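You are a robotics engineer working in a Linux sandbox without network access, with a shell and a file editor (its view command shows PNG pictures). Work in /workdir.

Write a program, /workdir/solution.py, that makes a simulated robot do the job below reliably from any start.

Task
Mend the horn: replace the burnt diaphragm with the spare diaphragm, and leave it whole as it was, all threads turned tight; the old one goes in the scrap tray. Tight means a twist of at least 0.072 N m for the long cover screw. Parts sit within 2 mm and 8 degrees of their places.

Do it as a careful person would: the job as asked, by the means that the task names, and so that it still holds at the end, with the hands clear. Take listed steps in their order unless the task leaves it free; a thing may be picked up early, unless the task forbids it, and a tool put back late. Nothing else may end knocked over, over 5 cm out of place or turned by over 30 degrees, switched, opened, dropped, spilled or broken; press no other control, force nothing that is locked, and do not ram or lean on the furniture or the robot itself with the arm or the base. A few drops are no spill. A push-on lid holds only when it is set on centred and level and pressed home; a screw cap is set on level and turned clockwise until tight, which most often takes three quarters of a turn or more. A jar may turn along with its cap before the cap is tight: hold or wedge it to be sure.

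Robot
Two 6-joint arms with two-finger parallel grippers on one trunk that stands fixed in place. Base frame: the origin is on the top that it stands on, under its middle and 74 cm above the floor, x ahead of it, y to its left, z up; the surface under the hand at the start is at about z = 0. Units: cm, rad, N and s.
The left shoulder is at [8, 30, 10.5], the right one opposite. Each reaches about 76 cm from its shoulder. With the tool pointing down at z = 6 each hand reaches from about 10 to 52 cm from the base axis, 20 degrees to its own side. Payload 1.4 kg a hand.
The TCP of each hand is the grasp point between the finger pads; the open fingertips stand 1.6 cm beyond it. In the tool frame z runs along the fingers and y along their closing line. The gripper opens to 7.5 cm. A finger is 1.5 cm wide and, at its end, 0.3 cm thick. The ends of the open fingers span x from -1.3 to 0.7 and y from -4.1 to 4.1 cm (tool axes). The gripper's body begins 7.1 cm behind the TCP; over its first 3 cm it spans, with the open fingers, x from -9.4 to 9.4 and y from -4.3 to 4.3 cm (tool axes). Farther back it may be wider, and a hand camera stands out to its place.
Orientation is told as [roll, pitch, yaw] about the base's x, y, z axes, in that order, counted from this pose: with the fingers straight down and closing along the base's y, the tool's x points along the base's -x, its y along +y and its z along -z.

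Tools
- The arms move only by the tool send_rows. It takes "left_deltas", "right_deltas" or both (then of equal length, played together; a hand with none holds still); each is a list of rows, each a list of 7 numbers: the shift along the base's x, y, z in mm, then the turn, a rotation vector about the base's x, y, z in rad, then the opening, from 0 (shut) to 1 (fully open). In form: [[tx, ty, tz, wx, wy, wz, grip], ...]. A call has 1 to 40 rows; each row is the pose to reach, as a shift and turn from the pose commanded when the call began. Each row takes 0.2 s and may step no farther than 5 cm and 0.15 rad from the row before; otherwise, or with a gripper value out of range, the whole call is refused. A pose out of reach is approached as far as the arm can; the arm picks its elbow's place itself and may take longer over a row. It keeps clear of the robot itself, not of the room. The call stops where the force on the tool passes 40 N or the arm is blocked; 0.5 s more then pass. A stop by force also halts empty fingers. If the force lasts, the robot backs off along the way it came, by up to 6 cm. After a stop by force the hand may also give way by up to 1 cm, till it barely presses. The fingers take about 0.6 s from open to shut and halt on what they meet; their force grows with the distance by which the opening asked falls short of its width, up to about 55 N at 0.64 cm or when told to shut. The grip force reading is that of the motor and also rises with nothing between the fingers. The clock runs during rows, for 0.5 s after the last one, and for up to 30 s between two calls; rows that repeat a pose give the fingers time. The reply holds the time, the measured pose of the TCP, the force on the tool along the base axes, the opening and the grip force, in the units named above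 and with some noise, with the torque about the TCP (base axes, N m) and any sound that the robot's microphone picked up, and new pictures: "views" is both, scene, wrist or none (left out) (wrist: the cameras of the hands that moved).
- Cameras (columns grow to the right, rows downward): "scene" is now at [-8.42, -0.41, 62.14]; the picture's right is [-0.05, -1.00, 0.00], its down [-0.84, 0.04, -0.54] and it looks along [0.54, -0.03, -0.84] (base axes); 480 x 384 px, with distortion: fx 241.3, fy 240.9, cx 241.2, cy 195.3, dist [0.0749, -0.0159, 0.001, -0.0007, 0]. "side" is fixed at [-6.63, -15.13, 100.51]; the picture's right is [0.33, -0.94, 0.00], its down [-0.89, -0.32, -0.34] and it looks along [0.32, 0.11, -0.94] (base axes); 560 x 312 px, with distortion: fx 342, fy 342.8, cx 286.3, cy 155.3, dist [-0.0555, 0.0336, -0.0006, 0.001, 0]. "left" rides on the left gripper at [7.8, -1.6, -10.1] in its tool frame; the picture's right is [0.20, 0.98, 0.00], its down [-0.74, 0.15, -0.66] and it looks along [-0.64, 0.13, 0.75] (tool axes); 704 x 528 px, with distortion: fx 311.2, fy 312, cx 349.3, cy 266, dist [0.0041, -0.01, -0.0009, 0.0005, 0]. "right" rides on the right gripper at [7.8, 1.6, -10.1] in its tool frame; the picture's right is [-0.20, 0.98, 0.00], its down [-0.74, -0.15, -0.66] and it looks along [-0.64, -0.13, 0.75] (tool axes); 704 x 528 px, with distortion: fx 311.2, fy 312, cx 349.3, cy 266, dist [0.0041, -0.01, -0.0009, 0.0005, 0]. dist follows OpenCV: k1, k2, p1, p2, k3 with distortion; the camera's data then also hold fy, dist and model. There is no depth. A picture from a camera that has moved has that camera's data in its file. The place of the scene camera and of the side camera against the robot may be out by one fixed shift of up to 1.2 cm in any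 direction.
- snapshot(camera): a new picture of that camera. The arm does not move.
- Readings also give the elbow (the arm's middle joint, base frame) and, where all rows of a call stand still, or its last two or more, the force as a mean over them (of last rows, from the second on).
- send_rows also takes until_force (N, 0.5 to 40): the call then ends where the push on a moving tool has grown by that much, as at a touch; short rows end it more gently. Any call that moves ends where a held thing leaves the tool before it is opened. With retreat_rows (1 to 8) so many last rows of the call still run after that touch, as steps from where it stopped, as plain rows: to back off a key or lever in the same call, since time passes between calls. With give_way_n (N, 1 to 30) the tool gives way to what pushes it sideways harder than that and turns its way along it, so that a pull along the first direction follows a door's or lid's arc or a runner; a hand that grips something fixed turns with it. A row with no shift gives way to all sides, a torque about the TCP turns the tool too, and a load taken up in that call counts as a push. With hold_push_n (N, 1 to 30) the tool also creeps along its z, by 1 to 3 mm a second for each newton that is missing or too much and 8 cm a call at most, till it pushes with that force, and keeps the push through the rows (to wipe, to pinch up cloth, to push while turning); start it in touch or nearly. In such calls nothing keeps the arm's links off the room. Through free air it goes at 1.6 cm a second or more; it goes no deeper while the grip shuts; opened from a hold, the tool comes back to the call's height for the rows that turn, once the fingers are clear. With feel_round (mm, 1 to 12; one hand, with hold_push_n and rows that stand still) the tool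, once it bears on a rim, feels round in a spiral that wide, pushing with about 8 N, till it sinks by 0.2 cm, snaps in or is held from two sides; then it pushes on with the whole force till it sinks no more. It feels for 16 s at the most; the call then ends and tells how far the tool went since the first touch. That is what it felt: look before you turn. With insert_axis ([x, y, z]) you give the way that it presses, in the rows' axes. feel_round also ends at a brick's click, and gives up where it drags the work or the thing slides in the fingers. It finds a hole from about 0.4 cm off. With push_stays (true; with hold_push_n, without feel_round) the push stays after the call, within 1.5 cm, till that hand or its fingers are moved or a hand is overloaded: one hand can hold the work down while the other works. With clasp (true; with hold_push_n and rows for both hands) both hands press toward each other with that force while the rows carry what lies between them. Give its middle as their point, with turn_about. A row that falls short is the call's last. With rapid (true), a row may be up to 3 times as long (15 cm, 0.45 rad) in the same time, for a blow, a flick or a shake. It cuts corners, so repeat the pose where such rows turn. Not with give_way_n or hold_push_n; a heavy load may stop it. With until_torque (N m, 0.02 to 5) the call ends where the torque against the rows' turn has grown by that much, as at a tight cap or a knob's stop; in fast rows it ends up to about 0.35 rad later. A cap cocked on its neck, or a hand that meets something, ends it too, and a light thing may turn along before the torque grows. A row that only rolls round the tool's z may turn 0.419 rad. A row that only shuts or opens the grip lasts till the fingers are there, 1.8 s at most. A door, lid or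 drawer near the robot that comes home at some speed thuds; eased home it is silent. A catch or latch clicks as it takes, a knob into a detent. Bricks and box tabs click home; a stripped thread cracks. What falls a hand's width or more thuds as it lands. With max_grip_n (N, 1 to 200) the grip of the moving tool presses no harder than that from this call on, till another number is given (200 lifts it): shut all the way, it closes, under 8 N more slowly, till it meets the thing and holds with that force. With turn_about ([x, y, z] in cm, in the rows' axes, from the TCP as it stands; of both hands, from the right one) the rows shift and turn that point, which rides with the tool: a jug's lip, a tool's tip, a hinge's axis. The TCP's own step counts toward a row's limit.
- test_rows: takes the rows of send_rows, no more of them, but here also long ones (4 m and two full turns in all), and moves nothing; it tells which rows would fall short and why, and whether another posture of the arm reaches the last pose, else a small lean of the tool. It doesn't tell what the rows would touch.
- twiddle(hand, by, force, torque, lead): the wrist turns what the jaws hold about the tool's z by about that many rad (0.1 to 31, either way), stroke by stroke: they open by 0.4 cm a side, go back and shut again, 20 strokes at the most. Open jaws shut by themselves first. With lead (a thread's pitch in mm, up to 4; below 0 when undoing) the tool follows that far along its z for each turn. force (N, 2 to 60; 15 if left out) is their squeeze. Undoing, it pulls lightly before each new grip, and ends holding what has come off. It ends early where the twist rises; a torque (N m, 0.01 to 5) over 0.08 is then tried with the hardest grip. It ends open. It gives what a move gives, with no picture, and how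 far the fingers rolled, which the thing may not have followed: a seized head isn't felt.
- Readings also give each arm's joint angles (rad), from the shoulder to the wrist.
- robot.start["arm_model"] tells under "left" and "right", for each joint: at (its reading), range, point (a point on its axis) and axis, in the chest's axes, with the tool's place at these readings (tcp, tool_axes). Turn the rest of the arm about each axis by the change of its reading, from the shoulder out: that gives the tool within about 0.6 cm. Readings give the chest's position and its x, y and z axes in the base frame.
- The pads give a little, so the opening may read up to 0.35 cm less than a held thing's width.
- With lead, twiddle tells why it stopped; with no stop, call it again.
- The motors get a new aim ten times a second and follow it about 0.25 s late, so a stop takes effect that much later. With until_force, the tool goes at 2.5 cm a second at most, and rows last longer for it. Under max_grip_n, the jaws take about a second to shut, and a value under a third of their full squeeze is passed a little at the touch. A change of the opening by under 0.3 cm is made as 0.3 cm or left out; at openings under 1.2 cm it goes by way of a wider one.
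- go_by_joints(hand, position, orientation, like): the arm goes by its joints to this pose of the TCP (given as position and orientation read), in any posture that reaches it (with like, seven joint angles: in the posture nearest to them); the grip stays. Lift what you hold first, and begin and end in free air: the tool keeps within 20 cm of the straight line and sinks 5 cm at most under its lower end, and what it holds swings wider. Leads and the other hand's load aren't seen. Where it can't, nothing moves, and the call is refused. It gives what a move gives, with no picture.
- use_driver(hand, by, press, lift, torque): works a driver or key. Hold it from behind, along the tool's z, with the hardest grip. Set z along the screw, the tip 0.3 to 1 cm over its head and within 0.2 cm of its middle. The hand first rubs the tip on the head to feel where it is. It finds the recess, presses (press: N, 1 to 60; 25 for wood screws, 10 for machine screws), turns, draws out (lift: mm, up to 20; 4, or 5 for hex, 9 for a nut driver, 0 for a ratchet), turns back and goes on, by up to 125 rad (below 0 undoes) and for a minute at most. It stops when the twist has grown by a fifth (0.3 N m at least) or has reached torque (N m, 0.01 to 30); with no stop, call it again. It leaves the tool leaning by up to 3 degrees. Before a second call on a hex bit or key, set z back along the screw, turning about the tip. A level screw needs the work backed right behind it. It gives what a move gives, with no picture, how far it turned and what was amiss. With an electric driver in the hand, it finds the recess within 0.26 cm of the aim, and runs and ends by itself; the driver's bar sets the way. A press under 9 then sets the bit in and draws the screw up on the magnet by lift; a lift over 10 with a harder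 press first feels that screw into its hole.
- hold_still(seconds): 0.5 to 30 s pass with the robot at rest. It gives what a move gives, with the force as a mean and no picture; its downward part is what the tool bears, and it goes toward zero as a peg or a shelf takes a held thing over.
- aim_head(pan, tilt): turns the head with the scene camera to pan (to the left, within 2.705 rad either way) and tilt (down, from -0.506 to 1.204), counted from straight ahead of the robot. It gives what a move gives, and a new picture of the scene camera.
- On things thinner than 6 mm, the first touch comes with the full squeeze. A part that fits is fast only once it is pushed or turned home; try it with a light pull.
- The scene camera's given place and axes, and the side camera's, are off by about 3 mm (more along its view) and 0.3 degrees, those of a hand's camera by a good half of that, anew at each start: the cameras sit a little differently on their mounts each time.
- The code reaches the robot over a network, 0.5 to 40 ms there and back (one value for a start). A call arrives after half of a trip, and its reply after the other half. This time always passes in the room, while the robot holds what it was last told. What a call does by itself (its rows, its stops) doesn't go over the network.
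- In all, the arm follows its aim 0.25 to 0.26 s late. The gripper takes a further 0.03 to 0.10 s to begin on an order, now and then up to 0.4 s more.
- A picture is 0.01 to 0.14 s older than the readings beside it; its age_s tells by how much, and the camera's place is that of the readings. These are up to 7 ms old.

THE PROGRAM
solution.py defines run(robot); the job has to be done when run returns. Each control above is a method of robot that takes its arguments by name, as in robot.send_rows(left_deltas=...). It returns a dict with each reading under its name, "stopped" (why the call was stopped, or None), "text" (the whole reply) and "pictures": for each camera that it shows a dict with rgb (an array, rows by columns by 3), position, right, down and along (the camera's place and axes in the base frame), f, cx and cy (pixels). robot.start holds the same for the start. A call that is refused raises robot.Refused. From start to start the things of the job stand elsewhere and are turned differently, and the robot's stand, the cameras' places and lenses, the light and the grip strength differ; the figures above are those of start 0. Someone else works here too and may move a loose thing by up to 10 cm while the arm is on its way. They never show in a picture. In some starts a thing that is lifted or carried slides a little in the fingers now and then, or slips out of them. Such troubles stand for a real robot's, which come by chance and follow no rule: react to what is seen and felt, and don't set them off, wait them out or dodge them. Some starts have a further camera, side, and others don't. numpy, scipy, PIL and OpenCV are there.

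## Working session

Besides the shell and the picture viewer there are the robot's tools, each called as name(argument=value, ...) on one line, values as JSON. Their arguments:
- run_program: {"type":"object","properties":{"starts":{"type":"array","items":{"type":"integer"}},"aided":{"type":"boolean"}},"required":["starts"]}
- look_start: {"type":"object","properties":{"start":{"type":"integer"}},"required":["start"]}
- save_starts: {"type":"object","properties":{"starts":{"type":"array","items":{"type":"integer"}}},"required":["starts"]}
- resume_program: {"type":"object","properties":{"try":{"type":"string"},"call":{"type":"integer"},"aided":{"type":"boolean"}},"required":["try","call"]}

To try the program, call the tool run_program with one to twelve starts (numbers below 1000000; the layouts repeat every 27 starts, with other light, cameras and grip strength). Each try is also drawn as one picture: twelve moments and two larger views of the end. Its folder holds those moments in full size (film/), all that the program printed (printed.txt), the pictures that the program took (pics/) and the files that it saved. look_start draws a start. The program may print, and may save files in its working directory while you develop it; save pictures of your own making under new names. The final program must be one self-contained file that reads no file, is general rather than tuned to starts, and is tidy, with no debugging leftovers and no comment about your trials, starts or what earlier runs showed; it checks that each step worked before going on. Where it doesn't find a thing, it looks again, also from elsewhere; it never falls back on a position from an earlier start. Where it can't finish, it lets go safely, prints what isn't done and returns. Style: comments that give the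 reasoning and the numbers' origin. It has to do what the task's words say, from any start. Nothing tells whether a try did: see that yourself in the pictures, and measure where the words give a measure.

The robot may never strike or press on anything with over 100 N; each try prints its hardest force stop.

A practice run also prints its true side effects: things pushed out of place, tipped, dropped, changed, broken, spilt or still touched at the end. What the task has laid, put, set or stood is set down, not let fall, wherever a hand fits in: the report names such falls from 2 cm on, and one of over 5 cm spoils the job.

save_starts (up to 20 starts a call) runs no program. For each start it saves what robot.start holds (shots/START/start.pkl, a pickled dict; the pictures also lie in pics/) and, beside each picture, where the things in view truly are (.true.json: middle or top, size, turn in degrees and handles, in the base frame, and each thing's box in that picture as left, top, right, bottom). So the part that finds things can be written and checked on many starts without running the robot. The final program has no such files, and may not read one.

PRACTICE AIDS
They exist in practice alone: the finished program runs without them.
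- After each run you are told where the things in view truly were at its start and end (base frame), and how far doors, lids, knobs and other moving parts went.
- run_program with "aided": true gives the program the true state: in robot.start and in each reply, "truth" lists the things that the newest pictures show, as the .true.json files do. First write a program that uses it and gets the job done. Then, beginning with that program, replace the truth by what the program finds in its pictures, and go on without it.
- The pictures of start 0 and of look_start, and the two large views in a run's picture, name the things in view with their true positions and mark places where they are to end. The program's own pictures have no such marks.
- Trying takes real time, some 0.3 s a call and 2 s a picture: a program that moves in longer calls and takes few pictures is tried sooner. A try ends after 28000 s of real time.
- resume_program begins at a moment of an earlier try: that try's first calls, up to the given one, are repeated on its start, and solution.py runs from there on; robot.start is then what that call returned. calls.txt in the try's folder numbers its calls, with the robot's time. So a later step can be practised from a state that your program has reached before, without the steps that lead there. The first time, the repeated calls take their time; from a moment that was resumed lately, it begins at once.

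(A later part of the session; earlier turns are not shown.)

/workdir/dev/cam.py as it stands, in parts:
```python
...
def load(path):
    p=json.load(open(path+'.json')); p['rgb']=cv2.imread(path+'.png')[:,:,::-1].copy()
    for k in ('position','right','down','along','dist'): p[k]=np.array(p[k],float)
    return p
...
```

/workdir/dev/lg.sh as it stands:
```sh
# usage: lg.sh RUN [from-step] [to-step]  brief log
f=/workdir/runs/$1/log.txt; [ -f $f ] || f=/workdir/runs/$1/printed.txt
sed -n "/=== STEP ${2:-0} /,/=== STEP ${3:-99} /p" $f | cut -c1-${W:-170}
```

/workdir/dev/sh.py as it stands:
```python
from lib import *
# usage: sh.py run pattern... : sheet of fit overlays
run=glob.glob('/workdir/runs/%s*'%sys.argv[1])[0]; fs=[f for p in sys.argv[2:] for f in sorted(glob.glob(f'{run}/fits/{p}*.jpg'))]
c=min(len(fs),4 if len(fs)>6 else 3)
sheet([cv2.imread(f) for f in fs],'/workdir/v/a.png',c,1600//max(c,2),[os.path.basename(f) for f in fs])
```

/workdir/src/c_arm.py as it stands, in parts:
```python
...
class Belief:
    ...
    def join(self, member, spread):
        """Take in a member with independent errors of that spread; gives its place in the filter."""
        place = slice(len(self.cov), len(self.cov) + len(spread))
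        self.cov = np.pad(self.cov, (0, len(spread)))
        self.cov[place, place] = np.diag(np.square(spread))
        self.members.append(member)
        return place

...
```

resume_program(try="038_start5", call=380, aided=true)

```text
start 5: the program ran to its end; ended at 633 s after 50 calls; force stops 0; side effects: hn cover is still touched; hn drivers power is still touched; picture: runs/043_start5/film.png
truly, at the start (base frame, cm): spare diaphragm middle [40.4, -26.7, 0.8], turned 146.0 degrees; blue driver cover middle [38.2, -10.0, 9.8], turned -90.0 degrees; scrap top [38.8, 18.0, 0.4], turned -90.0 degrees; cross screwdriver middle [41.0, -39.4, 10.1], turned 13.0 degrees; way bar (green end pushed in: it drives in; red: o middle [32.8, -40.7, 10.8], slid to -0.5 (shut -0.5, open 0.5); tool block middle [37.0, -40.3, 3.5], turned 13.0 degrees; electric cross screwdriver middle [32.9, -41.1, 15.9], turned 13.0 degrees; electric cross screwdriver shaft middle [32.9, -41.2, 5.5], turned to 0.1 degrees (shut 0.0, open 360.0); scrap tray middle [38.8, 18.0, 1.5], turned -90.0 degrees; pink packing pad middle [28.3, -28.0, 0.4], turned -90.0 degrees; spirit bottle middle [23.3, -38.0, 4.1], turned -91.0 degrees; speaker horn middle [37.8, -10.0, 4.2], turned -90.0 degrees; leaflet middle [63.5, -15.4, 13.3], turned -95.0 degrees; screw block middle [26.8, 6.0, 1.3], turned -90.0 degrees
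truly, at the end (base frame, cm): blue driver cover middle [38.3, -9.7, 10.3], turned -87.0 degrees; long cover screw middle [42.5, -9.4, 9.8], turned -6.0 degrees; long cover screw middle [35.6, -6.3, 9.4], turned 22.0 degrees; long cover screw middle [36.1, -13.5, 9.5], turned 37.0 degrees; burnt diaphragm middle [39.1, 17.8, 1.2], turned -55.0 degrees; scrap top [38.8, 18.0, 0.4], turned -90.0 degrees; electric cross screwdriver middle [24.6, -33.0, 29.2], turned -9.0 degrees; way bar (green end pushed in: it drives in; red: o middle [24.8, -32.4, 24.2], slid to -0.5 (shut -0.5, open 0.5); speaker horn middle [37.7, -9.8, 4.2], turned -89.0 degrees; electric cross screwdriver shaft middle [24.9, -32.9, 18.8], turned to 18792.5 degrees (shut 0.0, open 360.0); screw block middle [26.8, 6.0, 1.3], turned -90.0 degrees; pink packing pad middle [28.3, -28.0, 0.4], turned -90.0 degrees; cross screwdriver middle [41.0, -39.4, 10.1], turned 13.0 degrees; leaflet middle [63.5, -15.4, 13.3], turned -95.0 degrees; spirit bottle middle [23.3, -38.0, 4.1], turned -91.0 degrees; tool block middle [37.0, -40.3, 3.5], turned 13.0 degrees
truly, parts that move: way bar (green end pushed in: it drives in; red: o slides from -5 (shut) to 5 (open) mm: -5 at the start, -5 to -5 on the way, -5 at the end; electric cross screwdriver shaft turns from 0 (shut) to 360 (open) degrees: 0.1 at the start, 0.1 to 18792.5 on the way, 18792.5 at the end
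(0.2, 0) [38.68 -9.82  8.83] cover [38.5, -9.9, 10.8] t1 y-90 | [36.0, -6.5, 9.9] t1 y21 [36.0, -13.6, 10.0] t1 y67
   down [38.65 -9.79  7.93] cover [38.3, -10.0, 10.0] t0 y-90 | [35.8, -6.4, 9.4] t0 y22 [35.8, -13.6, 9.4] t0 y32
   up [38.53 -9.77  8.3 ] cover [38.3, -9.9, 10.2] t0 y-90 | [35.8, -6.4, 9.4] t0 y22 [35.8, -13.5, 9.4] t0 y32
(-0.2, 0) [38.31 -9.84  8.36] cover [38.1, -9.9, 10.2] t1 y-90 | [35.7, -6.4, 9.4] t0 y22 [35.7, -13.5, 9.5] t1 y34
   down [38.35 -9.88  7.93] cover [38.1, -9.9, 10.0] t1 y-90 | [35.7, -6.4, 9.4] t0 y22 [35.7, -13.5, 9.4] t0 y34
   up [38.32 -9.83  8.38] cover [38.1, -9.9, 10.2] t1 y-90 | [35.6, -6.4, 9.4] t0 y23 [35.7, -13.5, 9.5] t1 y34
(0, 0.2) [38.52 -9.38  9.86] cover [38.3, -9.6, 11.7] t7 y-88 | [35.8, -6.3, 10.4] t7 y26 [36.0, -13.3, 11.1] t7 y37
   down [38.38 -9.29  8.96] cover [38.2, -9.5, 11.0] t6 y-88 | [35.7, -6.2, 9.7] t6 y26 [35.9, -13.2, 10.3] t6 y37
   up [38.28 -9.21 10.58] cover [38.0, -9.3, 12.5] t8 y-89 | [35.6, -6.1, 11.1] t8 y26 [35.8, -13.1, 11.8] t8 y37
(0, -0.2) [ 38.55 -10.07   9.08] cover [38.4, -10.2, 11.1] t6 y-89 | [35.9, -6.9, 9.9] t6 y25 [36.1, -14.0, 10.5] t6 y36
   down [ 38.74 -10.15   8.76] cover [38.5, -10.2, 10.7] t2 y-88 | [42.2, -10.2, 10.0] t2 y-10 [35.9, -6.7, 9.8] t2 y26 [36.2, -14.0, 10.0] t2 y37
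   up [ 38.79 -10.19  10.12] cover [38.5, -10.2, 12.0] t3 y-88 | [42.2, -10.2, 11.3] t3 y-10 [35.9, -6.8, 10.9] t3 y26 [36.2, -14.0, 11.3] t3 y37
(0.3, 0) [38.75 -9.78  8.81] cover [38.5, -9.9, 10.8] t1 y-88 | [42.2, -9.9, 10.0] t1 y-10 [35.8, -6.4, 9.9] t1 y26 [36.2, -13.7, 10.0] t1 y37
   down [38.81 -9.81  8.1 ] cover [38.5, -9.9, 10.1] t1 y-88 | [42.2, -9.8, 9.5] t0 y-10 [35.8, -6.5, 9.5] t4 y25 [36.2, -13.6, 9.5] t0 y37
   up [38.85 -9.85  9.41] cover [38.5, -9.9, 11.3] t1 y-88 | [42.2, -9.8, 10.5] t1 y-10 [35.8, -6.5, 10.4] t1 y26 [36.2, -13.6, 10.5] t1 y37
(0, 0.3) [38.46 -9.47  8.79] cover [38.2, -9.6, 10.7] t0 y-88 | [41.9, -9.5, 9.9] t0 y-10 [35.5, -6.2, 9.9] t0 y26 [35.9, -13.3, 9.9] t0 y37
   down [38.54 -9.66  8.1 ] cover [38.3, -9.7, 10.1] t0 y-87 | [42.4, -9.4, 9.5] t7 y-10 [35.6, -6.3, 9.4] t0 y22 [36.1, -13.5, 9.5] t0 y37
   up [38.56 -9.65  8.47] cover [38.3, -9.7, 10.3] t1 y-87 | [42.5, -9.4, 9.8] t12 y-6 [35.6, -6.3, 9.4] t0 y22 [36.1, -13.5, 9.5] t0 y37
```

```bash
cd /workdir/dev; grep '=== STEP' ../runs/038_start7/log.txt | cut -c1-80; python - <<'E'
import json,numpy as np
f=lambda x:' '.join('%4.0f'%(1000*v) for v in x)
k=0
for l in open('/workdir/runs/038_start7/sends.jsonl'):
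    d=json.loads(l)
    if d['side']!='right': continue
    A,q,q0=np.array(d['aims'][-1]),np.array(d['q']),np.array(d['q0'])
    if abs(q-q0).max()>.04 and (d['n']<70 or 130<d['n']<440):
        print(d['n'],'q',f(q),'dq',f(q-q0),'| raw lead',f(A-q),'| str',f(d['strain'][1:4]))
E
```

```text
=== STEP 0 find the things call 0 t 0.0 real 0
=== STEP 1 lay the spare diaphragm ready call 15 t 45.7 real 27
=== STEP 2 take the driver call 17 t 49.6 real 31
=== STEP 3 undo the cover screws call 34 t 77.8 real 58
=== STEP 4 take off the cover call 133 t 209.0 real 275
=== STEP 5 take out the ring call 161 t 250.1 real 350
=== STEP 6 lay the burnt diaphragm in the scrap tray call 209 t 325.7 real 445
=== STEP 7 put in the spare diaphragm call 243 t 379.0 real 519
=== STEP 8 put in the ring call 289 t 449.1 real 616
=== STEP 9 put on the cover call 321 t 501.2 real 680
=== STEP 10 set the driver to drive in call 364 t 562.5 real 802
=== STEP 11 tighten the cover screws call 389 t 610.8 real 850
5 q   -6 -689 1753 1290 1573   -5 dq  -15 -1148  464 -135   13  -17 | raw lead    0   -4    9   -7    2   -0 | str    0    0    0
8 q -803 -667 1739 1287 1566   -2 dq -793   16  -14   -3   -7    5 | raw lead   -4    2   -2    4    1    7 | str    0    0    0
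10 q -301 -686 1755 1294 1572    8 dq  502  -20   16    7    7   10 | raw lead    8   -4    6    3    3   -4 | str    0    0    0
14 q  548  178 1480 1176 1566   -0 dq  848  864 -275 -117   -6   -8 | raw lead    7   16  -11   -2    0   -4 | str    0    0    0
16 q  767 -378 2192  984 1529  -27 dq  219 -556  712 -192  -36  -27 | raw lead    6   -5    6   -7   -8  -10 | str    0    0    0
18 q -230 -124 1637  993 1522  -44 dq -997  253 -555    9   -7  -17 | raw lead   -3    4  -12    5   -1    4 | str    0    0    0
20 q -479 -312 2059  624 1217 -363 dq -249 -188  422 -369 -305 -319 | raw lead   -5   -7    7   -7  -16  -11 | str    0    0    0
22 q -402 -155 1943  580 1251 -338 dq   76  158 -116  -44   34   25 | raw lead    8   12  -21   -1    9    4 | str    0    0    0
24 q -340  -19 1819  553 1292 -295 dq   63  135 -124  -26   41   43 | raw lead    7   13  -21    3    8    8 | str    0    0    0
30 q -353   -7 1752  614 1287 -293 dq  -13   10  -55   49  -19   -1 | raw lead   -5   -9  -35  -23  -11   -6 | str  -15  -15  -40
31 q -353   -4 1661  695 1284 -293 dq    0    4  -90   81   -3    0 | raw lead   -5   -4  -33  -23   -9   -6 | str  -15  -15  -41
32 q -355   14 1552  789 1285 -294 dq   -2   18 -109   94    1   -1 | raw lead   -3   -3  -34  -23    0   -6 | str  -15  -15  -41
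33 q -352   55 1376  924 1286 -295 dq    3   41 -177  135    1   -2 | raw lead    7   -4  -33  -21   -1   -4 | str  -15  -14  -41
38 q  512 -134 1414 1045 1538  -24 dq  864 -189   39  120  252  271 | raw lead    8  -22   -8  -33    5    6 | str  -12  -14  -43
133 q -155 -459 1465 1385 1535  -24 dq -833 -565  366  208  -12   -4 | raw lead    5  -15   -2  -30    5   10 | str   -7  -12  -38
366 q  772 -199 1280 1381 1719  224 dq  927  260 -186   -4  184  247 | raw lead    8  -20  -15  -72   22    5 | str   -9  -12  -34
389 q -146 -380 1392 1485 1548  -17 dq -917 -181  113   97 -192 -235 | raw lead    8  -26   -5  -58    8   12 | str   -7  -11  -31
393 q  522   99 1053 1344 1564    5 dq  668  479 -338 -141   16   22 | raw lead    5  -27   -3  -72    5    4 | str  -13  -12  -31
397 q  513   50 1168 1285 1562    4 dq   -9  -50  115  -58   -2   -2 | raw lead   -8  -45    9  -77   -9   -8 | str  -12  -12  -30
400 q  514   84 1128 1301 1562    3 dq    1   34  -41   15   -0   -1 | raw lead   -3  -21  -17  -56    2   -2 | str  -13  -12  -30
435 q  526  128 1141 1370 1566  -16 dq    0   16    5   45   -1   -1 | raw lead    3  -23    1  -46    6    1 | str    3    2   -1
438 q  530   48 1134 1382 1570  -15 dq    4  -80   -5   25    3    1 | raw lead    0  -43   -3  -53    2   -1 | str  -12  -11  -26
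```

```bash
cd /workdir/dev; python - <<'E'
import pickle,glob
last=None
for f in sorted(glob.glob('/workdir/runs/038_start7/fits/*.pkl')):
    n=int(f.split('/')[-1][:3])
    if 133<n<366:
        d=[t for t in pickle.load(open(f,'rb'))['truth'] if 'shaft' in t['name']]
        if d and d[0]['pivot']!=last: last=d[0]['pivot']; print(n,last,d[0]['axis'])
E
grep -A3 STOPPED ../runs/038_start7/log.txt | cut -c1-250
```

```text
136 [26.7, -32.8, 13.9] [-0.08, 0.01, 1.0]
182 [25.6, -32.6, 13.4] [-0.04, 0.0, 1.0]
   !! STOPPED 179 send_rows stopped in row 8 (left hand): the held thing left the tool; the commanded pose is now the measured one
   ## 179 heard: thud
   ## 179 stopped in row 8 (left hand): the held thing left the tool; the commanded pose is now the measured one
the ring slipped out of the left hand; looking for it
```

```bash
cd /workdir/dev; W=165 bash lg.sh 038_start10 5 6 | tail -12; W=165 bash lg.sh 038_start10 8 9 | head -60
```

```text
  .  201 l ring 0.75/141 step [-0.3  0.4  1.1 -0.3 -0.3  0. ] sd [1.2 1.5 1.3 1.9 1.5 2.5] ERR [-9.1  1.1  1.3] mm yaw 0 tilt 3
  .  201 l horn 0.99/136 step [ 0.1  0.   0.3 -0.  -0.  -0. ] sd [0.3 0.3 0.6 0.1 0.1 0.1] ERR [-9.6  1.2 -0.4] mm yaw 0 tilt 0
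 < pick True
 > set_down(left, [35.84 27.    0.  ]) #201 t326
  .  203 l ring 0.83/161 step [ 0.2 -0.3 -0.1 -0.2 -0.1 -0. ] sd [0.7 1.2 1.2 1.5 1.  2.6] ERR [-11.6   6.9  -2.1] mm yaw 2 tilt 10
  = left.dip(-1.38) -0.04 at [35.3  27.21  1.98] w 5.32 F [-1.6, -0.3, 0.8] calls 3
  = left.grip(7.50) None at [35.32 27.21  2.02] w 7.49 F [-0.6, 0.2, -0.1] calls 1
  = left.dip(3.50) -0.03 at [36.19 27.13  5.62] w 7.49 F [1.3, -0.3, -0.4] calls 3
  X  212 l ring 0.50/114 step [-0.4  0.3 -1.7  0.2 -0.1 -0. ] sd [4.5 4.7 2.6 0.5 0.3 1.8] ERR [-11.9   6.6  -0.5] mm yaw 1 tilt 0
  = left.grip(7.50) None at [36.18 27.13  5.59] w 7.49 F [0.2, -0.4, 0.3] calls 1
< park_part True
=== STEP 6 lay the burnt diaphragm in the scrap tray call 213 t 344.7 real 461
=== STEP 8 put in the ring call 279 t 448.1 real 600
> inspect(ring, left) #279 t448
 .  281 l ring 0.73/162 step [-0.8  2.  -1.3 -0.   0.   0.1] sd [4.4 4.5 1.5 0.4 0.3 1.8] ERR [-13.1   6.8  -0.5] mm yaw 1 tilt 0
> install(ring) #281 t454
 > pick(ring, left h-1.06 t0.60) #281 t454
  = left.grip(7.50) None at [36.03 27.22  7.31] w 7.49 F [1.6, -0.5, 0.2] calls 1
  X  284 l ring 0.50/113 step [ 0.  -1.8  0.6 -0.2 -0.2  0.1] sd [0.9 1.4 1.5 0.4 0.3 1.7] ERR [-13.1   6.8  -0.5] mm yaw 1 tilt 0
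  = left.dip(3) -0.17 at [36.34 27.27 10.62] w 7.49 F [0.9, -0.1, 0.5] calls 3
  = left.grip(7.50) None at [36.34 27.3  10.59] w 7.49 F [-0.1, -0.1, 0.1] calls 1
 < pick False
< install False
> inspect(ring, left) #288 t464
 X  290 l ring 0.46/103 step [-1.3  1.8 -0.3  0.2  0.1 -0. ] sd [1.2 2.1 1.7 0.4 0.3 1.7] ERR [-13.1   6.8  -0.5] mm yaw 1 tilt 0
 = search(view, ring) True [35.9  27.07  0.  ] yaw 55 ERR [-12.    5.7  -0.5] mm yaw 1 tilt 0
 X  290 l ring 0.45/99 step [-1.4  3.4  0.3 -0.1 -0.1  0. ] sd [12.2 12.3  1.7  0.5  0.3  5.7] ERR [-12.    5.7  -0.5] mm yaw 1 tilt 0
 X  292 l ring 0.34/75 step [-3.5  5.2 -1.4  0.3  0.2  1.4] sd [12.2 12.3  1.7  0.5  0.3  5.7] ERR [-12.    5.7  -0.5] mm yaw 1 tilt 0
 = search(view, ring) True [36.11 27.38  0.  ] yaw 54 ERR [-9.9  8.8 -0.5] mm yaw 0 tilt 0
 X  292 l ring 0.36/79 step [-8.2  5.1 -0.7  0.1  0.1  0.1] sd [12.2 12.3  1.7  0.5  0.3  5.7] ERR [-9.9  8.8 -0.5] mm yaw 0 tilt 0
 > hunt(ring) #292 t475
  > overview() #292 t475
  = search(view, ring) True [40.3  17.83  0.  ] yaw 54 ERR [ 32.  -86.7  -0.5] mm yaw 0 tilt 0
 X  297 l ring 0.28/29 step [-32.   13.4   2.5  -0.3  -0.   -0.2] sd [12.5 12.5  2.7  0.6  0.4  5.7] ERR [ 32.  -86.7  -0.5] mm yaw 0 tilt 0
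 = search(view, ring) True [37.63  3.19  0.  ] yaw 54 ERR [   5.3 -233.1   -0.5] mm yaw 0 tilt 0
 X  297 l ring 0.35/9 step [-8.1  2.6  0.2  0.   0.  -0.1] sd [12.6 12.4  2.8  0.6  0.4  5.7] ERR [   5.3 -233.1   -0.5] mm yaw 0 tilt 0
 X  299 l ring 0.54/25 step [-19.9 -16.3   4.2  -0.6  -0.   -0.2] sd [12.7 12.6  4.4  0.7  0.4  5.7] ERR [   5.3 -233.1   -0.5] mm yaw 0 tilt 0
 = search(view, ring) True [38.29 -0.7   0.  ] yaw 54 ERR [  11.9 -272.    -0.5] mm yaw 0 tilt 0
 X  299 l ring 0.49/19 step [ 1.4 46.8 -6.2  1.   0.1 -0.2] sd [12.8 12.6  4.7  0.7  0.4  5.7] ERR [  11.9 -272.    -0.5] mm yaw 0 tilt 0
 > hunt(ring) #299 t506
  > overview() #299 t506
  = search(view, ring) True [39.97 12.95  0.  ] yaw 54 ERR [  28.7 -135.5   -0.5] mm yaw 0 tilt 0
 X  303 l ring 0.37/37 step [-34.3   9.4   1.   -0.    0.1  -0.5] sd [12.8 12.5  3.6  0.8  0.4  5.8] ERR [  28.7 -135.5   -0.5] mm yaw 0 tilt 0
 = search(view, ring) True [36.57 -0.38  0.  ] yaw 54 ERR [  -5.3 -268.8   -0.5] mm yaw -0 tilt 0
 X  303 l ring 0.00/0 step [0. 0. 0. 0. 0. 0.] sd [13.  12.6  3.9  0.8  0.4  5.8] ERR [  -5.3 -268.8   -0.5] mm yaw -0 tilt 0
 X  305 l ring 0.00/0 step [0. 0. 0. 0. 0. 0.] sd [13.  12.7  3.9  0.8  0.4  5.8] ERR [  -5.3 -268.8   -0.5] mm yaw -0 tilt 0
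 = search(view, ring) True [21.23  4.51  0.  ] yaw 54 ERR [-158.7 -219.9   -0.5] mm yaw -0 tilt 0
 X  305 l ring 0.36/35 step [-12.4   1.7   1.   -0.    0.1  -0.1] sd [12.6 12.8  2.5  0.8  0.4  5.8] ERR [-158.7 -219.9   -0.5] mm yaw -0 tilt 0
 > hunt(ring) #305 t528
  > overview() #305 t528
  = search(view, ring) True [20.84  2.61  0.  ] yaw 54 ERR [-162.6 -238.9   -0.5] mm yaw -0 tilt 0
 > hunt(ring) #307 t538
  > overview() #307 t538
  = search(view, ring) True [23.21  4.82  0.  ] yaw 54 ERR [-138.9 -216.8   -0.5] mm yaw -0 tilt 0
FAILED put in the ring GiveUp('the ring can not be seen well')
['main_', '<lambda>', 'persist', 'inspect']
```

```bash
cd /workdir/dev; python sh.py 038_start10 212_ring 281_ring 284_ring 290_ring 292_ring 203_ring; cat ../src/b_vision.py
```

```text
# ---------------------------------------------------------------- pictures

class View:
    """One picture with its lens. Colours are kept as (brightness, blueness, redness)."""

    def __init__(self, picture):
        self.focal = np.array([picture['f'], picture.get('fy', picture['f'])])
        self.centre = np.array([picture['cx'], picture['cy']])
        self.dist = np.array(picture.get('dist', np.zeros(5)), float)
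        u, _, vt = np.linalg.svd(np.array([picture[k] for k in ('right', 'down', 'along')], float).T)
        self.pose = frame(u @ vt, picture['position'])
        # Most of the brighter pixels are table; scaling them to its colour evens out light and cast.
        pixels = picture['rgb'][::4, ::4].reshape(-1, 3)
        bright = pixels[np.argsort(pixels.sum(1))[len(pixels) * 6 // 10:len(pixels) * 9 // 10]]
        self.rgb = (picture['rgb'] * ([170, 163, 135] / np.median(bright, axis=0))).astype(np.float32)
        r, g, b = np.moveaxis(self.rgb, 2, 0)
        self.colour = cv2.GaussianBlur(np.dstack([.3 * r + .5 * g + .2 * b, b - (r + g) / 2, r - g]), (0, 0), .7)
        self.light = cv2.blur(self.colour[..., 0], (9, 9))
        self.hidden = np.zeros(r.shape, bool)
        self.gauged = []        # the arms whose pose this picture has confirmed so far

    def pixel(self, points):
        """Pixels of points in the camera's axes (OpenCV's lens model)."""
        a, b = np.moveaxis(points[..., :2] / np.maximum(points[..., 2:], .1), -1, 0)
        k1, k2, p1, p2, k3 = self.dist
        r2 = np.minimum(a * a + b * b, 3.)
        k = 1 + r2 * (k1 + r2 * (k2 + r2 * k3))
        return np.stack([a * k + 2 * p1 * a * b + p2 * (r2 + 2 * a * a),
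                         b * k + p1 * (r2 + 2 * b * b) + 2 * p2 * a * b], -1) * self.focal + self.centre

    def ray(self, pixels):
        pixels = np.asarray(pixels, float)
        ray = np.concatenate([(pixels - self.centre) / self.focal, np.ones_like(pixels[..., :1])], -1)
        for _ in range(6):
            ray[..., :2] += (pixels - self.pixel(ray)) / self.focal
        return ray

    def shows(self, pixels, border=4):
        rows, columns = self.hidden.shape
        u, v = np.round(pixels).astype(int).T
        inside = (u >= border) & (v >= border) & (u < columns - border) & (v < rows - border)
        return inside & ~self.hidden[v.clip(0, rows - 1), u.clip(0, columns - 1)]

    def sample(self, pixels):
        pixels = pixels.astype(np.float32)
        return cv2.remap(self.colour, pixels[..., 0], pixels[..., 1], cv2.INTER_LINEAR,
                         borderMode=cv2.BORDER_REPLICATE)


# Mean and spread of each material's (brightness, blueness, redness), read off the pictures.
MATERIALS = {
    'table': ((150, -30, 6), (40, 11, 4)), 'black': ((30, -2, 0), (12, 5, 4)),
    'steel': ((115, -15, 3), (40, 22, 6)), 'chrome': ((120, -8, 0), (60, 12, 6)),
    'bright': ((145, -20, 3), (35, 12, 6)), 'gold': ((95, -45, 10), (50, 20, 10)),
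    'blue': ((62, 46, -20), (22, 14, 9)), 'red': ((85, -50, 100), (30, 20, 25)),
    'wood': ((115, -56, 28), (30, 12, 6)), 'yellow': ((130, -125, 40), (30, 25, 15)),
    'green': ((65, -15, -46), (22, 12, 14)), 'pink': ((155, -26, 50), (35, 12, 12))}
MEAN, SPREAD = np.array(list(MATERIALS.values()), float).transpose(1, 0, 2)
BLACK, STEEL, SHINY, BLUE = (list(MATERIALS).index(name) for name in ('black', 'steel', 'bright', 'blue'))
COLOURED = [BLACK, *range(BLUE, len(MATERIALS))]


def labels(view):
    """The material that each pixel looks most like. Shade changes the brightness but hardly the hue."""
    hue, hues = (colour[..., 1:] / (colour[..., :1] + 15) * [1, 1.5] for colour in (view.colour, MEAN))
    label = ((hue[:, :, None] - hues) ** 2).sum(3).argmin(2)
    plain = label < BLUE
    label[plain] = np.where(view.colour[plain, 0] < 100, BLACK, 0)
    return label


def line_points(a, b, step):
    """Points along a line, each with the line's direction: rows of six."""
    length = np.linalg.norm(b - a)
    shares = np.linspace(0, 1, int(length / step) + 3)[1:-1, None]
    return np.c_[a + shares * (b - a), 0 * shares + (b - a) / length]


def grazing(eye, centre, radius):
    """The two directions from a circle's centre to where lines from eye touch it."""
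    away = eye - centre
    swing = np.arccos(min(1, radius / np.linalg.norm(away)))
    return [np.array([np.cos(a), np.sin(a)]) for a in np.arctan2(away[1], away[0]) + np.array([swing, -swing])]


def slab(eye, rays, low, high):
    a, b = (low - eye) / rays, (high - eye) / rays
    return np.minimum(a, b), np.maximum(a, b)


class Box:
    """A box between x, y and z limits whose edges are rounded by fillet.

    Outline points lie step apart and keep trim away from the corners; with step 0 it only hides things.
    """

    def __init__(self, material, x, y, z, fillet=0., trim=0., step=.3):
        self.material = list(MATERIALS).index(material)
        limits = np.array([(-e, e) if np.isscalar(e) else e for e in (x, y, z)], float)
        self.middle, self.core = limits.mean(1), np.ptp(limits, axis=1) / 2 - fillet
        self.fillet, self.trim, self.step = fillet, trim, step
        self.faces = np.eye(3)
        if fillet:
            slants = [[np.cos(a), np.sin(a), 0] for a in np.pi / 8 * np.array([1, 2, 3, 5, 6, 7])]
            self.faces = np.vstack([self.faces] + [np.roll(slants, k, axis=1) for k in range(3)])

    def hit(self, eye, rays):
        """How far along each ray it is met; inf where it is missed."""
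        half = abs(self.faces) @ self.core + self.fillet
        enter, leave = slab(self.faces @ (eye - self.middle), rays @ self.faces.T, -half, half)
        enter, leave = enter.max(1), leave.min(1)
        return np.where((enter < leave) & (enter > 0), enter, np.inf)

    def outline(self, eye):
        parts = [np.zeros((0, 6))]
        for k, signs in itertools.product(range(3 if self.step else 0), itertools.product((1, -1), repeat=2)):
            others = [(k + 1) % 3, (k + 2) % 3]
            corner = self.core[others] * signs
            outs = grazing((eye - self.middle)[others], corner, self.fillet) if self.fillet else [np.zeros(2)]
            for out in outs:
                if (out * signs >= 0).all() and self.core[k] > self.trim:
                    a, b = [np.roll([end * (self.core[k] - self.trim), *(corner + self.fillet * out)], k)
                            for end in (-1, 1)]
                    parts.append(line_points(self.middle + a, self.middle + b, self.step))
        return np.vstack(parts)

    def distance(self, points):
        beyond = abs(points - self.middle) - self.core
        return np.linalg.norm(np.maximum(beyond, 0), axis=1) + np.minimum(beyond.max(1), 0) - self.fillet

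    def corners(self):
        return self.middle + (self.core + self.fillet) * list(itertools.product((1, -1), repeat=3))


class Drum:
    """An upright cylinder, or with a bore a tube.

    edges names those that show as sharp lines: top, bottom, sides, inner top (i), inner bottom (j).
    """

    def __init__(self, material, radius, z, at=(0, 0), bore=0., edges='tbs', step=.3):
        self.material = list(MATERIALS).index(material)
        self.radius, self.z, self.at = radius, z, np.array(at, float)
        self.bore, self.edges, self.step = bore, edges, step

    def hit(self, eye, rays):
        def within(radius):
            o, d = eye[:2] - self.at, rays[:, :2]
            a, b = (d * d).sum(1), d @ o
            root = b * b - a * (o @ o - radius ** 2)
            half = np.sqrt(np.maximum(root, 0))
            return np.where(root > 0, (-b - half) / a, np.inf), np.where(root > 0, (half - b) / a, -np.inf)

        (a, b), (c, d) = slab(eye[2], rays[:, 2], *self.z), within(self.radius)
        enter, leave = np.maximum(a, c), np.minimum(b, d)
        if self.bore:
            a, b = within(self.bore)
            enter = np.where((enter > a) & (enter < b), b, enter)
        return np.where((enter < leave) & (enter > 0), enter, np.inf)

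    def outline(self, eye):
        parts, (low, high) = [np.zeros((0, 6))], self.z
        for name, radius, z in (('t', self.radius, high), ('b', self.radius, low),
                                ('i', self.bore, high), ('j', self.bore, low)):
            if name in self.edges:
                a = np.linspace(0, 2 * np.pi, max(16, int(2 * np.pi * radius / self.step)), endpoint=False)
                c, s = np.cos(a), np.sin(a)
                parts.append(np.c_[self.at + radius * np.c_[c, s], 0 * a + z, -s, c, 0 * a])
        for out in grazing(eye[:2], self.at, self.radius) if 's' in self.edges else []:
            foot = self.at + self.radius * out
            parts.append(line_points(np.r_[foot, low], np.r_[foot, high], self.step))
        return np.vstack(parts)

    def distance(self, points):
        beyond = np.c_[np.linalg.norm(points[:, :2] - self.at, axis=1) - self.radius,
                       np.maximum(self.z[0] - points[:, 2], points[:, 2] - self.z[1])]
        return np.linalg.norm(np.maximum(beyond, 0), axis=1) + np.minimum(beyond.max(1), 0)

    def corners(self):
        angles = np.linspace(0, 2 * np.pi, 8 if self.radius > 1 else 3, endpoint=False)
        return np.array([[*self.at + self.radius * np.array([np.cos(a), np.sin(a)]), z] for a in angles for z in self.z])


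class Rod(Drum):
    """A thin shiny drum. It mirrors the room, so it is found by its width and not by its colour."""

    def __init__(self, radius, z):
        super().__init__('chrome', radius, z, edges='')


def cast(scene, rays):
    """Depth and material of the first solid on each ray; scene lists (solids, their pose in the camera)."""
    depth, material = np.full(len(rays), np.inf), np.zeros(len(rays), int)
    for solids, T in scene:
        eye, turned = inv(T)[:3, 3], rays @ T[:3, :3] + 1e-9
        for solid in solids:
            reach = solid.hit(eye, turned)
            material[reach < depth] = solid.material
            depth = np.minimum(depth, reach)
    return depth, material


class Edges:
    """The points of a model's outline that are in sight and have a change of colour across them."""

    def __init__(self, view, solids, T, others=()):
        rows = np.vstack([s.outline(inv(T)[:3, 3]) for s in solids])
        seen = apply(T, rows[:, :3])
        rows = rows[(seen[:, 2] > 2) & view.shows(view.pixel(seen))]
        seen = apply(T, rows[:, :3])
        pixels = view.pixel(seen)
        along = view.pixel(apply(T, rows[:, :3] + .01 * rows[:, 3:])) - pixels
        normals = np.c_[-along[:, 1], along[:, 0]] / (np.linalg.norm(along, axis=1, keepdims=True) + 1e-9)
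        # Rays 0.4 and 2 px to either side tell whether the edge is hidden, and what lies beside it.
        rays, across = seen / seen[:, 2:], np.c_[normals / view.focal, np.zeros(len(rows))]
        depth, material = cast([(solids, T), *others], np.vstack([rays + k * across for k in (.4, -.4, 2, -2)]))
        depth, material = depth.reshape(4, -1)[:2], material.reshape(4, -1)
        keep = (depth.max(0) > seen[:, 2] - .15) & (depth.min(0) > seen[:, 2] - .6)
        keep &= (material[0] == material[2]) & (material[1] == material[3])
        # The steel plate mirrors what stands on it, so no edge shows at the foot of that.
        keep &= ~((material[:2] == STEEL).any(0) & (rows[:, 2] < .3))
        shiny = keep & np.isin(material[:2], (SHINY, BLUE)).any(0)
        step = MEAN[material[0]] - MEAN[material[1]]
        weights = step / (SPREAD[material[0]] ** 2 + SPREAD[material[1]] ** 2)
        contrast = (weights * step).sum(1)
        keep = keep & (contrast > 2) | shiny
        self.points, self.pixels, self.normals = rows[keep, :3], pixels[keep], normals[keep]
        # The expected step scores 1; in shade, where all steps are smaller, they count for more.
        expected = (MEAN[material[0], 0] + MEAN[material[1], 0])[keep] / 2
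        light = view.light[tuple(np.round(self.pixels).astype(int).T[::-1])]
        self.weights = weights[keep] * (np.clip((expected + 25) / (light + 25), .8, 1.7) / (contrast[keep] + 1e-9))[:, None]
        # Bright metal may be lighter or darker than what is beside it: a step either way will do.
        self.shiny = shiny[keep]
        self.weights[self.shiny] = np.outer(5 / (light[self.shiny] + 25), [1, .5, 0])


def match(view, pixels, normals, weights, reach, either=False):
    """For each point the nearby picture edge along its normal, and how much it is trusted (0 to 1)."""
    offsets = np.arange(-reach, reach + .01, .5)
    across, along = normals[:, None], np.c_[normals[:, 1], -normals[:, 0]][:, None]
    at = pixels[:, None] + offsets[:, None] * across
    step = sum(view.sample(at + k * along + 1.2 * across) - view.sample(at + k * along - 1.2 * across)
               for k in (-1.5, 0, 1.5)) / 3
    step *= weights[:, None]
    strength = np.where(np.reshape(either, (-1, 1)), np.linalg.norm(step, axis=2), step.sum(2))
    before, here, after = strength[:, :-2], strength[:, 1:-1], strength[:, 2:]
    score = np.where((here >= before) & (here > after),
                     np.minimum(here, .6) * (1 - .5 * (offsets[1:-1] / reach) ** 2), -1)
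    best = np.arange(len(pixels)), score.argmax(1)
    bend = np.minimum(before[best] - 2 * here[best] + after[best], -1e-6)
    offset = offsets[1:-1][best[1]] + .25 * (before[best] - after[best]) / bend
    trust = np.where(score[best] > 0, np.clip((here[best] - .1) / .3, 0, 1), 0)
    return pixels + np.where(trust > 0, offset, 0)[:, None] * normals, trust


def match_rod(view, rod, T, others, reach):
    """Points on a rod's axis, their normals and places in the picture, and how much these are trusted."""
    points = np.outer(np.arange(*rod.z, .2)[1:], UP)
    seen = apply(T, points)
    pixels = view.pixel(seen)
    along = (pixels[-1] - pixels[0]) / np.linalg.norm(pixels[-1] - pixels[0])
    normal = np.array([-along[1], along[0]])
    half = np.linalg.norm(view.pixel(seen + rod.radius * np.cross(T[:3, 2], seen) /
                                     np.linalg.norm(np.cross(T[:3, 2], seen), axis=1, keepdims=True)) - pixels, axis=1)
    offsets, across = np.arange(-reach, reach + .01, .25), np.arange(-reach - 12, reach + 12, .5)
    at = pixels[:, None] + across[:, None] * normal
    change = sum(view.sample(at + k * along + .5 * normal) - view.sample(at + k * along - .5 * normal)
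                 for k in (-2, 0, 2)) / 3
    # The rod is a band in which the colour keeps changing, with calm on both sides; blur widens it by 1.5 px.
    busy = 1 - np.exp(-((change * [1, 1.5, 2]) ** 2).sum(2) / 4 ** 2)
    beyond = abs(across - offsets[:, None]) - half[:, None, None] - 1.5
    score = (busy[:, None] * -np.sin(np.pi * np.clip(beyond / 4, -1, 1))).sum(2)
    free = view.shows(pixels - 5 * normal) & view.shows(pixels + 5 * normal)
    free &= cast(others, seen / seen[:, 2:])[0] > seen[:, 2]
    score = cv2.blur(score * free[:, None], (1, 11))
    trust = np.clip(score.max(1) / 3, 0, 1) * free
    return points, np.tile(normal, (len(points), 1)), pixels + offsets[score.argmax(1), None] * normal, trust


def best_shift(view, edges, reach):
    """The shift in the picture, of up to reach pixels, at which the whole outline fits best."""
    smooth = cv2.GaussianBlur(view.colour, (0, 0), 1.8)
    slopes = [cv2.Sobel(smooth, -1, dx, 1 - dx) * .6 * ~view.hidden[..., None] for dx in (1, 0)]
    gx, gy = [np.pad(g, ((reach, reach), (reach, reach), (0, 0))) for g in slopes]
    some = slice(None, None, max(1, len(edges.pixels) // 200))
    score = 0
    for (u, v), (nx, ny), w, either in zip(np.round(edges.pixels[some]).astype(int), edges.normals[some],
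                                           edges.weights[some], edges.shiny[some]):
        window = np.s_[v:v + 2 * reach + 1:2, u:u + 2 * reach + 1:2]
        step = (gx[window] * nx + gy[window] * ny) * w
        score = score + np.clip(np.linalg.norm(step, axis=2) if either else step.sum(2), -.15, .45)
    row, column = np.unravel_index(score.argmax(), score.shape)
    return np.array([2. * column - reach, 2. * row - reach])


def pixel_slopes(view, T, points, normals):
    """How far each point moves along its normal in the picture for each of the six nudges of T."""
    seen = apply(T, points)
    base = view.pixel(seen)
    g = np.stack([((view.pixel(seen + 1e-3 * axis) - base) * normals).sum(1) * 1e3 for axis in T[:3, :3].T], 1)
    return base, np.c_[g, np.cross(points, g)]


class Fit:
    """The pose of a model in the camera that puts its outline on the picture's edges.

    guess and doubt (its covariance) are what is known beforehand. share is the part of the outline
    that ends within a pixel of an edge, count the number of such points.
    """
    # Neighbouring points err alike, so each counts as a measurement good to 0.8 px only.
    NOISE = .8

    def __init__(self, view, solids, guess, doubt, others=(), start=None):
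        self.pose, self.prior, self.doubt = guess if start is None else start, doubt, doubt
        self.share, self.count, self.needed = 0., 0, .45
        known = np.linalg.inv(doubt)
        edges = Edges(view, solids, self.pose, others)
        if len(edges.points) < 12:
            return
        _, J = pixel_slopes(view, self.pose, edges.points, edges.normals)
        unsure = 3 * np.sqrt(((J @ doubt) * J).sum(1).max())
        # In the wrong place up to 0.4 of an outline meets edges by chance, and more if it may roam.
        self.needed = np.interp(unsure, (10, 30), (.45, .56))
        if unsure > 9 and start is None:
            wanted = edges.normals @ best_shift(view, edges, int(min(unsure, 70)))
            self.pose = nudge(guess, np.linalg.solve(J.T @ J / 50 + known, J.T @ wanted / 50))
        for reach in (9, 7, 5, 4, 3, 2.5, 2.5)[0 if unsure > 5 else 2:]:
            edges = Edges(view, solids, self.pose, others)
            if len(edges.points) < 12:
                return
            found = [(edges.points, edges.normals, *match(view, edges.pixels, edges.normals, edges.weights, reach, edges.shiny))]
            found += [match_rod(view, solid, self.pose, others, reach) for solid in solids if isinstance(solid, Rod)]
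            points, normals, aims, trust = (np.concatenate(part) for part in zip(*found))
            for _ in range(3):
                pixels, J = pixel_slopes(view, self.pose, points, normals)
                miss = ((aims - pixels) * normals).sum(1)
                weight = trust / (1 + (4 * miss / reach) ** 2) ** 2 / (self.NOISE * reach / 2.5) ** 2
                info = J.T @ (J * weight[:, None]) + known
                self.pose = nudge(self.pose, np.linalg.solve(
                    info, J.T @ (weight * miss) + known @ gap(self.pose, guess)))
        self.good, self.points = (trust > .3) & (abs(miss) < 1), points
        self.doubt, self.count = np.linalg.inv(info), int(self.good.sum())
        self.share = self.good[:len(edges.points)].mean()

    def sound(self):
        return self.share > self.needed and self.count >= 18


def tab_turn(view, solids, T, others):
    """By how much a diaphragm fitted at T is turned wrong; 0 unless its tabs clearly fit better elsewhere.

    Its round outline fits at any turn, and a fit may lay one side of a tab on the other side.
    """
    turns, scores = np.radians(np.arange(-30, 31, 1.5)), []
    for turn in turns:
        edges = Edges(view, solids, T @ upright(0 * UP, turn), others)
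        tabs = np.linalg.norm(edges.points[:, :2], axis=1) > 2.85
        if tabs.sum() < 3:
            scores.append(0)
            continue
        aims, trust = match(view, edges.pixels[tabs], edges.normals[tabs], edges.weights[tabs], 2, edges.shiny[tabs])
        scores.append(trust @ np.exp(-((aims - edges.pixels[tabs]) ** 2).sum(1) / 1.5) / (tabs.sum() + 10))
    here = np.max(scores, where=abs(turns) < .06, initial=.25)
    return turns[np.argmax(scores)] if max(scores) > 1.3 * here else 0


# The two fingers as a hand camera sees them: corners in the right tool's axes, y counted from the
# finger's inner face (measured from the pictures). The left hand is the mirror image.
FINGER_OUTLINES = (
    np.array([[-4.93, -.22, -3.15], [-.7, -.01, 1.66], [.49, -.06, 1.87], [.64, -.28, 1.74],
              [.65, -.75, -1.02], [.57, -2.36, -4.7], [.42, -2.49, -6.74]]),
    np.array([[.58, 2.5, -6.1], [.61, 2.5, -5.22], [.63, .74, -1.02], [.63, .26, 1.78],
              [.39, .02, 2.05], [-1.08, -.04, 1.14], [-6.37, .3, -4.77]]))


def finger_outlines(mirror, width):
    return [(outline + [0, side * width / 2, 0]) * [1, mirror, 1] for side, outline in zip((-1, 1), FINGER_OUTLINES)]


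def hide_gripper(view, mount, mirror, width):
    """Mark the part of a hand camera's picture that the gripper itself covers."""
    w = width / 2
    first, second = finger_outlines(mirror, width)
    slide = np.array([[.5, -2.5 - w, -6.7], [.6, 3.7 - w, -6.2], [-2, 3.7 - w, -6.2], [.6, 3.7 - w, -7.6],
                      [.5, -2.5 - w, -7.2]]) * [1, mirror, 1]
    root = np.array([[.6, 2.5 + w, -6.1], [-6, 3.2 + w, -5.5], [-8, 3.2 + w, -7.2], [-8, w, -7.2],
                     [.6, w, -6.1]]) * [1, mirror, 1]
    body = np.array([[x, y, z] for x, z in ((.7, -7.4), (-8, -7), (2, -12)) for y in (4.4, -4.4)])
    mask = np.zeros(view.hidden.shape, np.uint8)
    for corners in (first, second, slide, body, np.vstack([first[[0, 5, 6]], slide[:1]]),
                    np.vstack([second[[0, 6]], root])):
        pixels = view.pixel(apply(inv(mount), corners)).round().astype(np.int32)
        cv2.fillPoly(mask, [pixels if corners is first or corners is second else cv2.convexHull(pixels)], 1)
    mask[470:, 150:560] = 1
    view.hidden = cv2.dilate(mask, cv2.getStructuringElement(cv2.MORPH_ELLIPSE, (11, 11))) > 0


def fit_mount(view, given, mirror, width):
    """Where the camera really sits in the tool's axes: a millimetre or two from the given place."""
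    points, directions = [], []
    for outline in finger_outlines(mirror, width):
        for a, b in zip(outline, outline[1:]):
            length = np.linalg.norm(b - a)
            for share in np.linspace(0, 1, max(2, int(length / .15)) + 2)[1:-1]:
                if (a + share * (b - a))[0] > -3:
                    points.append(apply(inv(given), a + share * (b - a)))
                    directions.append(given[:3, :3].T @ (b - a) / length)
    points, directions = np.array(points), np.array(directions)
    T, known = np.eye(4), np.diag(np.r_[[.2] * 3, [.004] * 3] ** -2)
    for reach in (10, 8, 6, 4, 3, 2.5, 2.5):
        pixels = view.pixel(apply(T, points))
        along = view.pixel(apply(T, points + .01 * directions)) - pixels
        normals = mirror * np.c_[-along[:, 1], along[:, 0]] / np.linalg.norm(along, axis=1, keepdims=True)
        aims, trust = match(view, pixels, normals, np.tile([1 / 90, 0, 0], (len(points), 1)), reach)
        for _ in range(3):
            pixels, J = pixel_slopes(view, T, points, normals)
            miss = ((aims - pixels) * normals).sum(1)
            weight = trust / (1 + (4 * miss / reach) ** 2) ** 2 / (reach / 2.5) ** 2
            T = nudge(T, np.linalg.solve(J.T @ (J * weight[:, None]) + known,
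                                         J.T @ (weight * miss) + known @ gap(T, np.eye(4))))
    return given @ inv(T)


def patches(view, label, colour, height, areas):
    """The places, at that height, of the patches of that colour and size."""
    mask = (label == list(MATERIALS).index(colour)) & ~view.hidden
    _, _, stats, centres = cv2.connectedComponentsWithStats(mask.astype(np.uint8))
    rays = view.ray(centres[1:]) @ view.pose[:3, :3].T
    depths = (height - view.pose[2, 3]) / np.minimum(rays[:, 2], -1e-3)
    sizes = stats[1:, cv2.CC_STAT_AREA] * depths ** 2 / view.focal.prod()
    return (view.pose[:3, 3] + rays * depths[:, None])[(depths > 0) & (sizes > areas[0]) & (sizes < areas[1])]


def dark_rings(view, gleaming):
    """Poses, the likeliest first, at which the table shows a diaphragm's dark ring and its red tab.

    The picture is redrawn as a map at the height of the ring's top. The ring has to be darker than
    what is round most of it and, if gleaming, than its middle.
    """
    step = .35
    grid = np.moveaxis(np.mgrid[0:62:step, -62:62:step, 1:2][..., 0], 0, -1)
    seen = apply(inv(view.pose), grid)
    pixels = view.pixel(seen)
    shown = view.shows(pixels.reshape(-1, 2)).reshape(grid.shape[:2]) & (seen[..., 2] > 2)
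    light, _, red = np.moveaxis(view.sample(pixels), 2, 0)

    def around(values, radius, count):
        return np.array([np.roll(values, np.round(-radius / step * np.array([np.cos(a), np.sin(a)])).astype(int), (0, 1))
                         for a in np.linspace(0, 2 * np.pi, count, endpoint=False)])

    shade = np.where(shown, np.log(light + 20), np.nan)
    ring = around(shade, 2.3, 12)
    score = np.quantile(np.nan_to_num(around(shade, 3.9, 12) - ring), .4, axis=0)
    if gleaming:
        score = np.minimum(score, np.median(np.nan_to_num(around(shade, .5, 4).max(0) - ring), axis=0))
    score = cv2.blur(score, (3, 3))
    peaks = np.argwhere((score > .15) & (score == cv2.dilate(score, np.ones((15, 15)))))
    redness = np.max([around(shown * red / (light + 20), radius, 36) for radius in (2.7, 3.1, 3.5)], axis=0)
    return [upright(grid[i, j] - UP, np.radians(90 + 10 * redness[:, i, j].argmax()))
            for i, j in sorted(peaks, key=lambda peak: -score[tuple(peak)])]


def agreement(view, label, scene):
    """How much of the solids in scene has their colours in the picture, each colour counting alike."""
    corners = view.pixel(np.vstack([apply(T, solid.corners()) for solids, T in scene for solid in solids]))
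    pixels = np.stack(np.meshgrid(*np.linspace(corners.min(0), corners.max(0), 40).T), -1).reshape(-1, 2)
    pixels = pixels[view.shows(pixels)]
    material = cast(scene, view.ray(pixels))[1]
    found = label[tuple(pixels.round().astype(int).T[::-1])]
    shares = [np.mean(found[material == k] == k) for k in COLOURED if (material == k).sum() > 5]
    return np.mean(shares) if shares else 1.


def hide_spheres(view, spheres):
    """Mark the part of the picture that these spheres (base axes) cover, with 1 cm to spare."""
    mask, seen = np.zeros(view.hidden.shape, np.uint8), apply(inv(view.pose), spheres[:, :3])
    for point, pixel, radius in zip(seen, view.pixel(seen), spheres[:, 3] + 1):
        if point[2] > max(radius, .6 * np.linalg.norm(point[:2])):
            cv2.circle(mask, pixel.round().astype(int), int(view.focal[0] * radius / point[2]), 1, -1)
    view.hidden |= mask > 0
```

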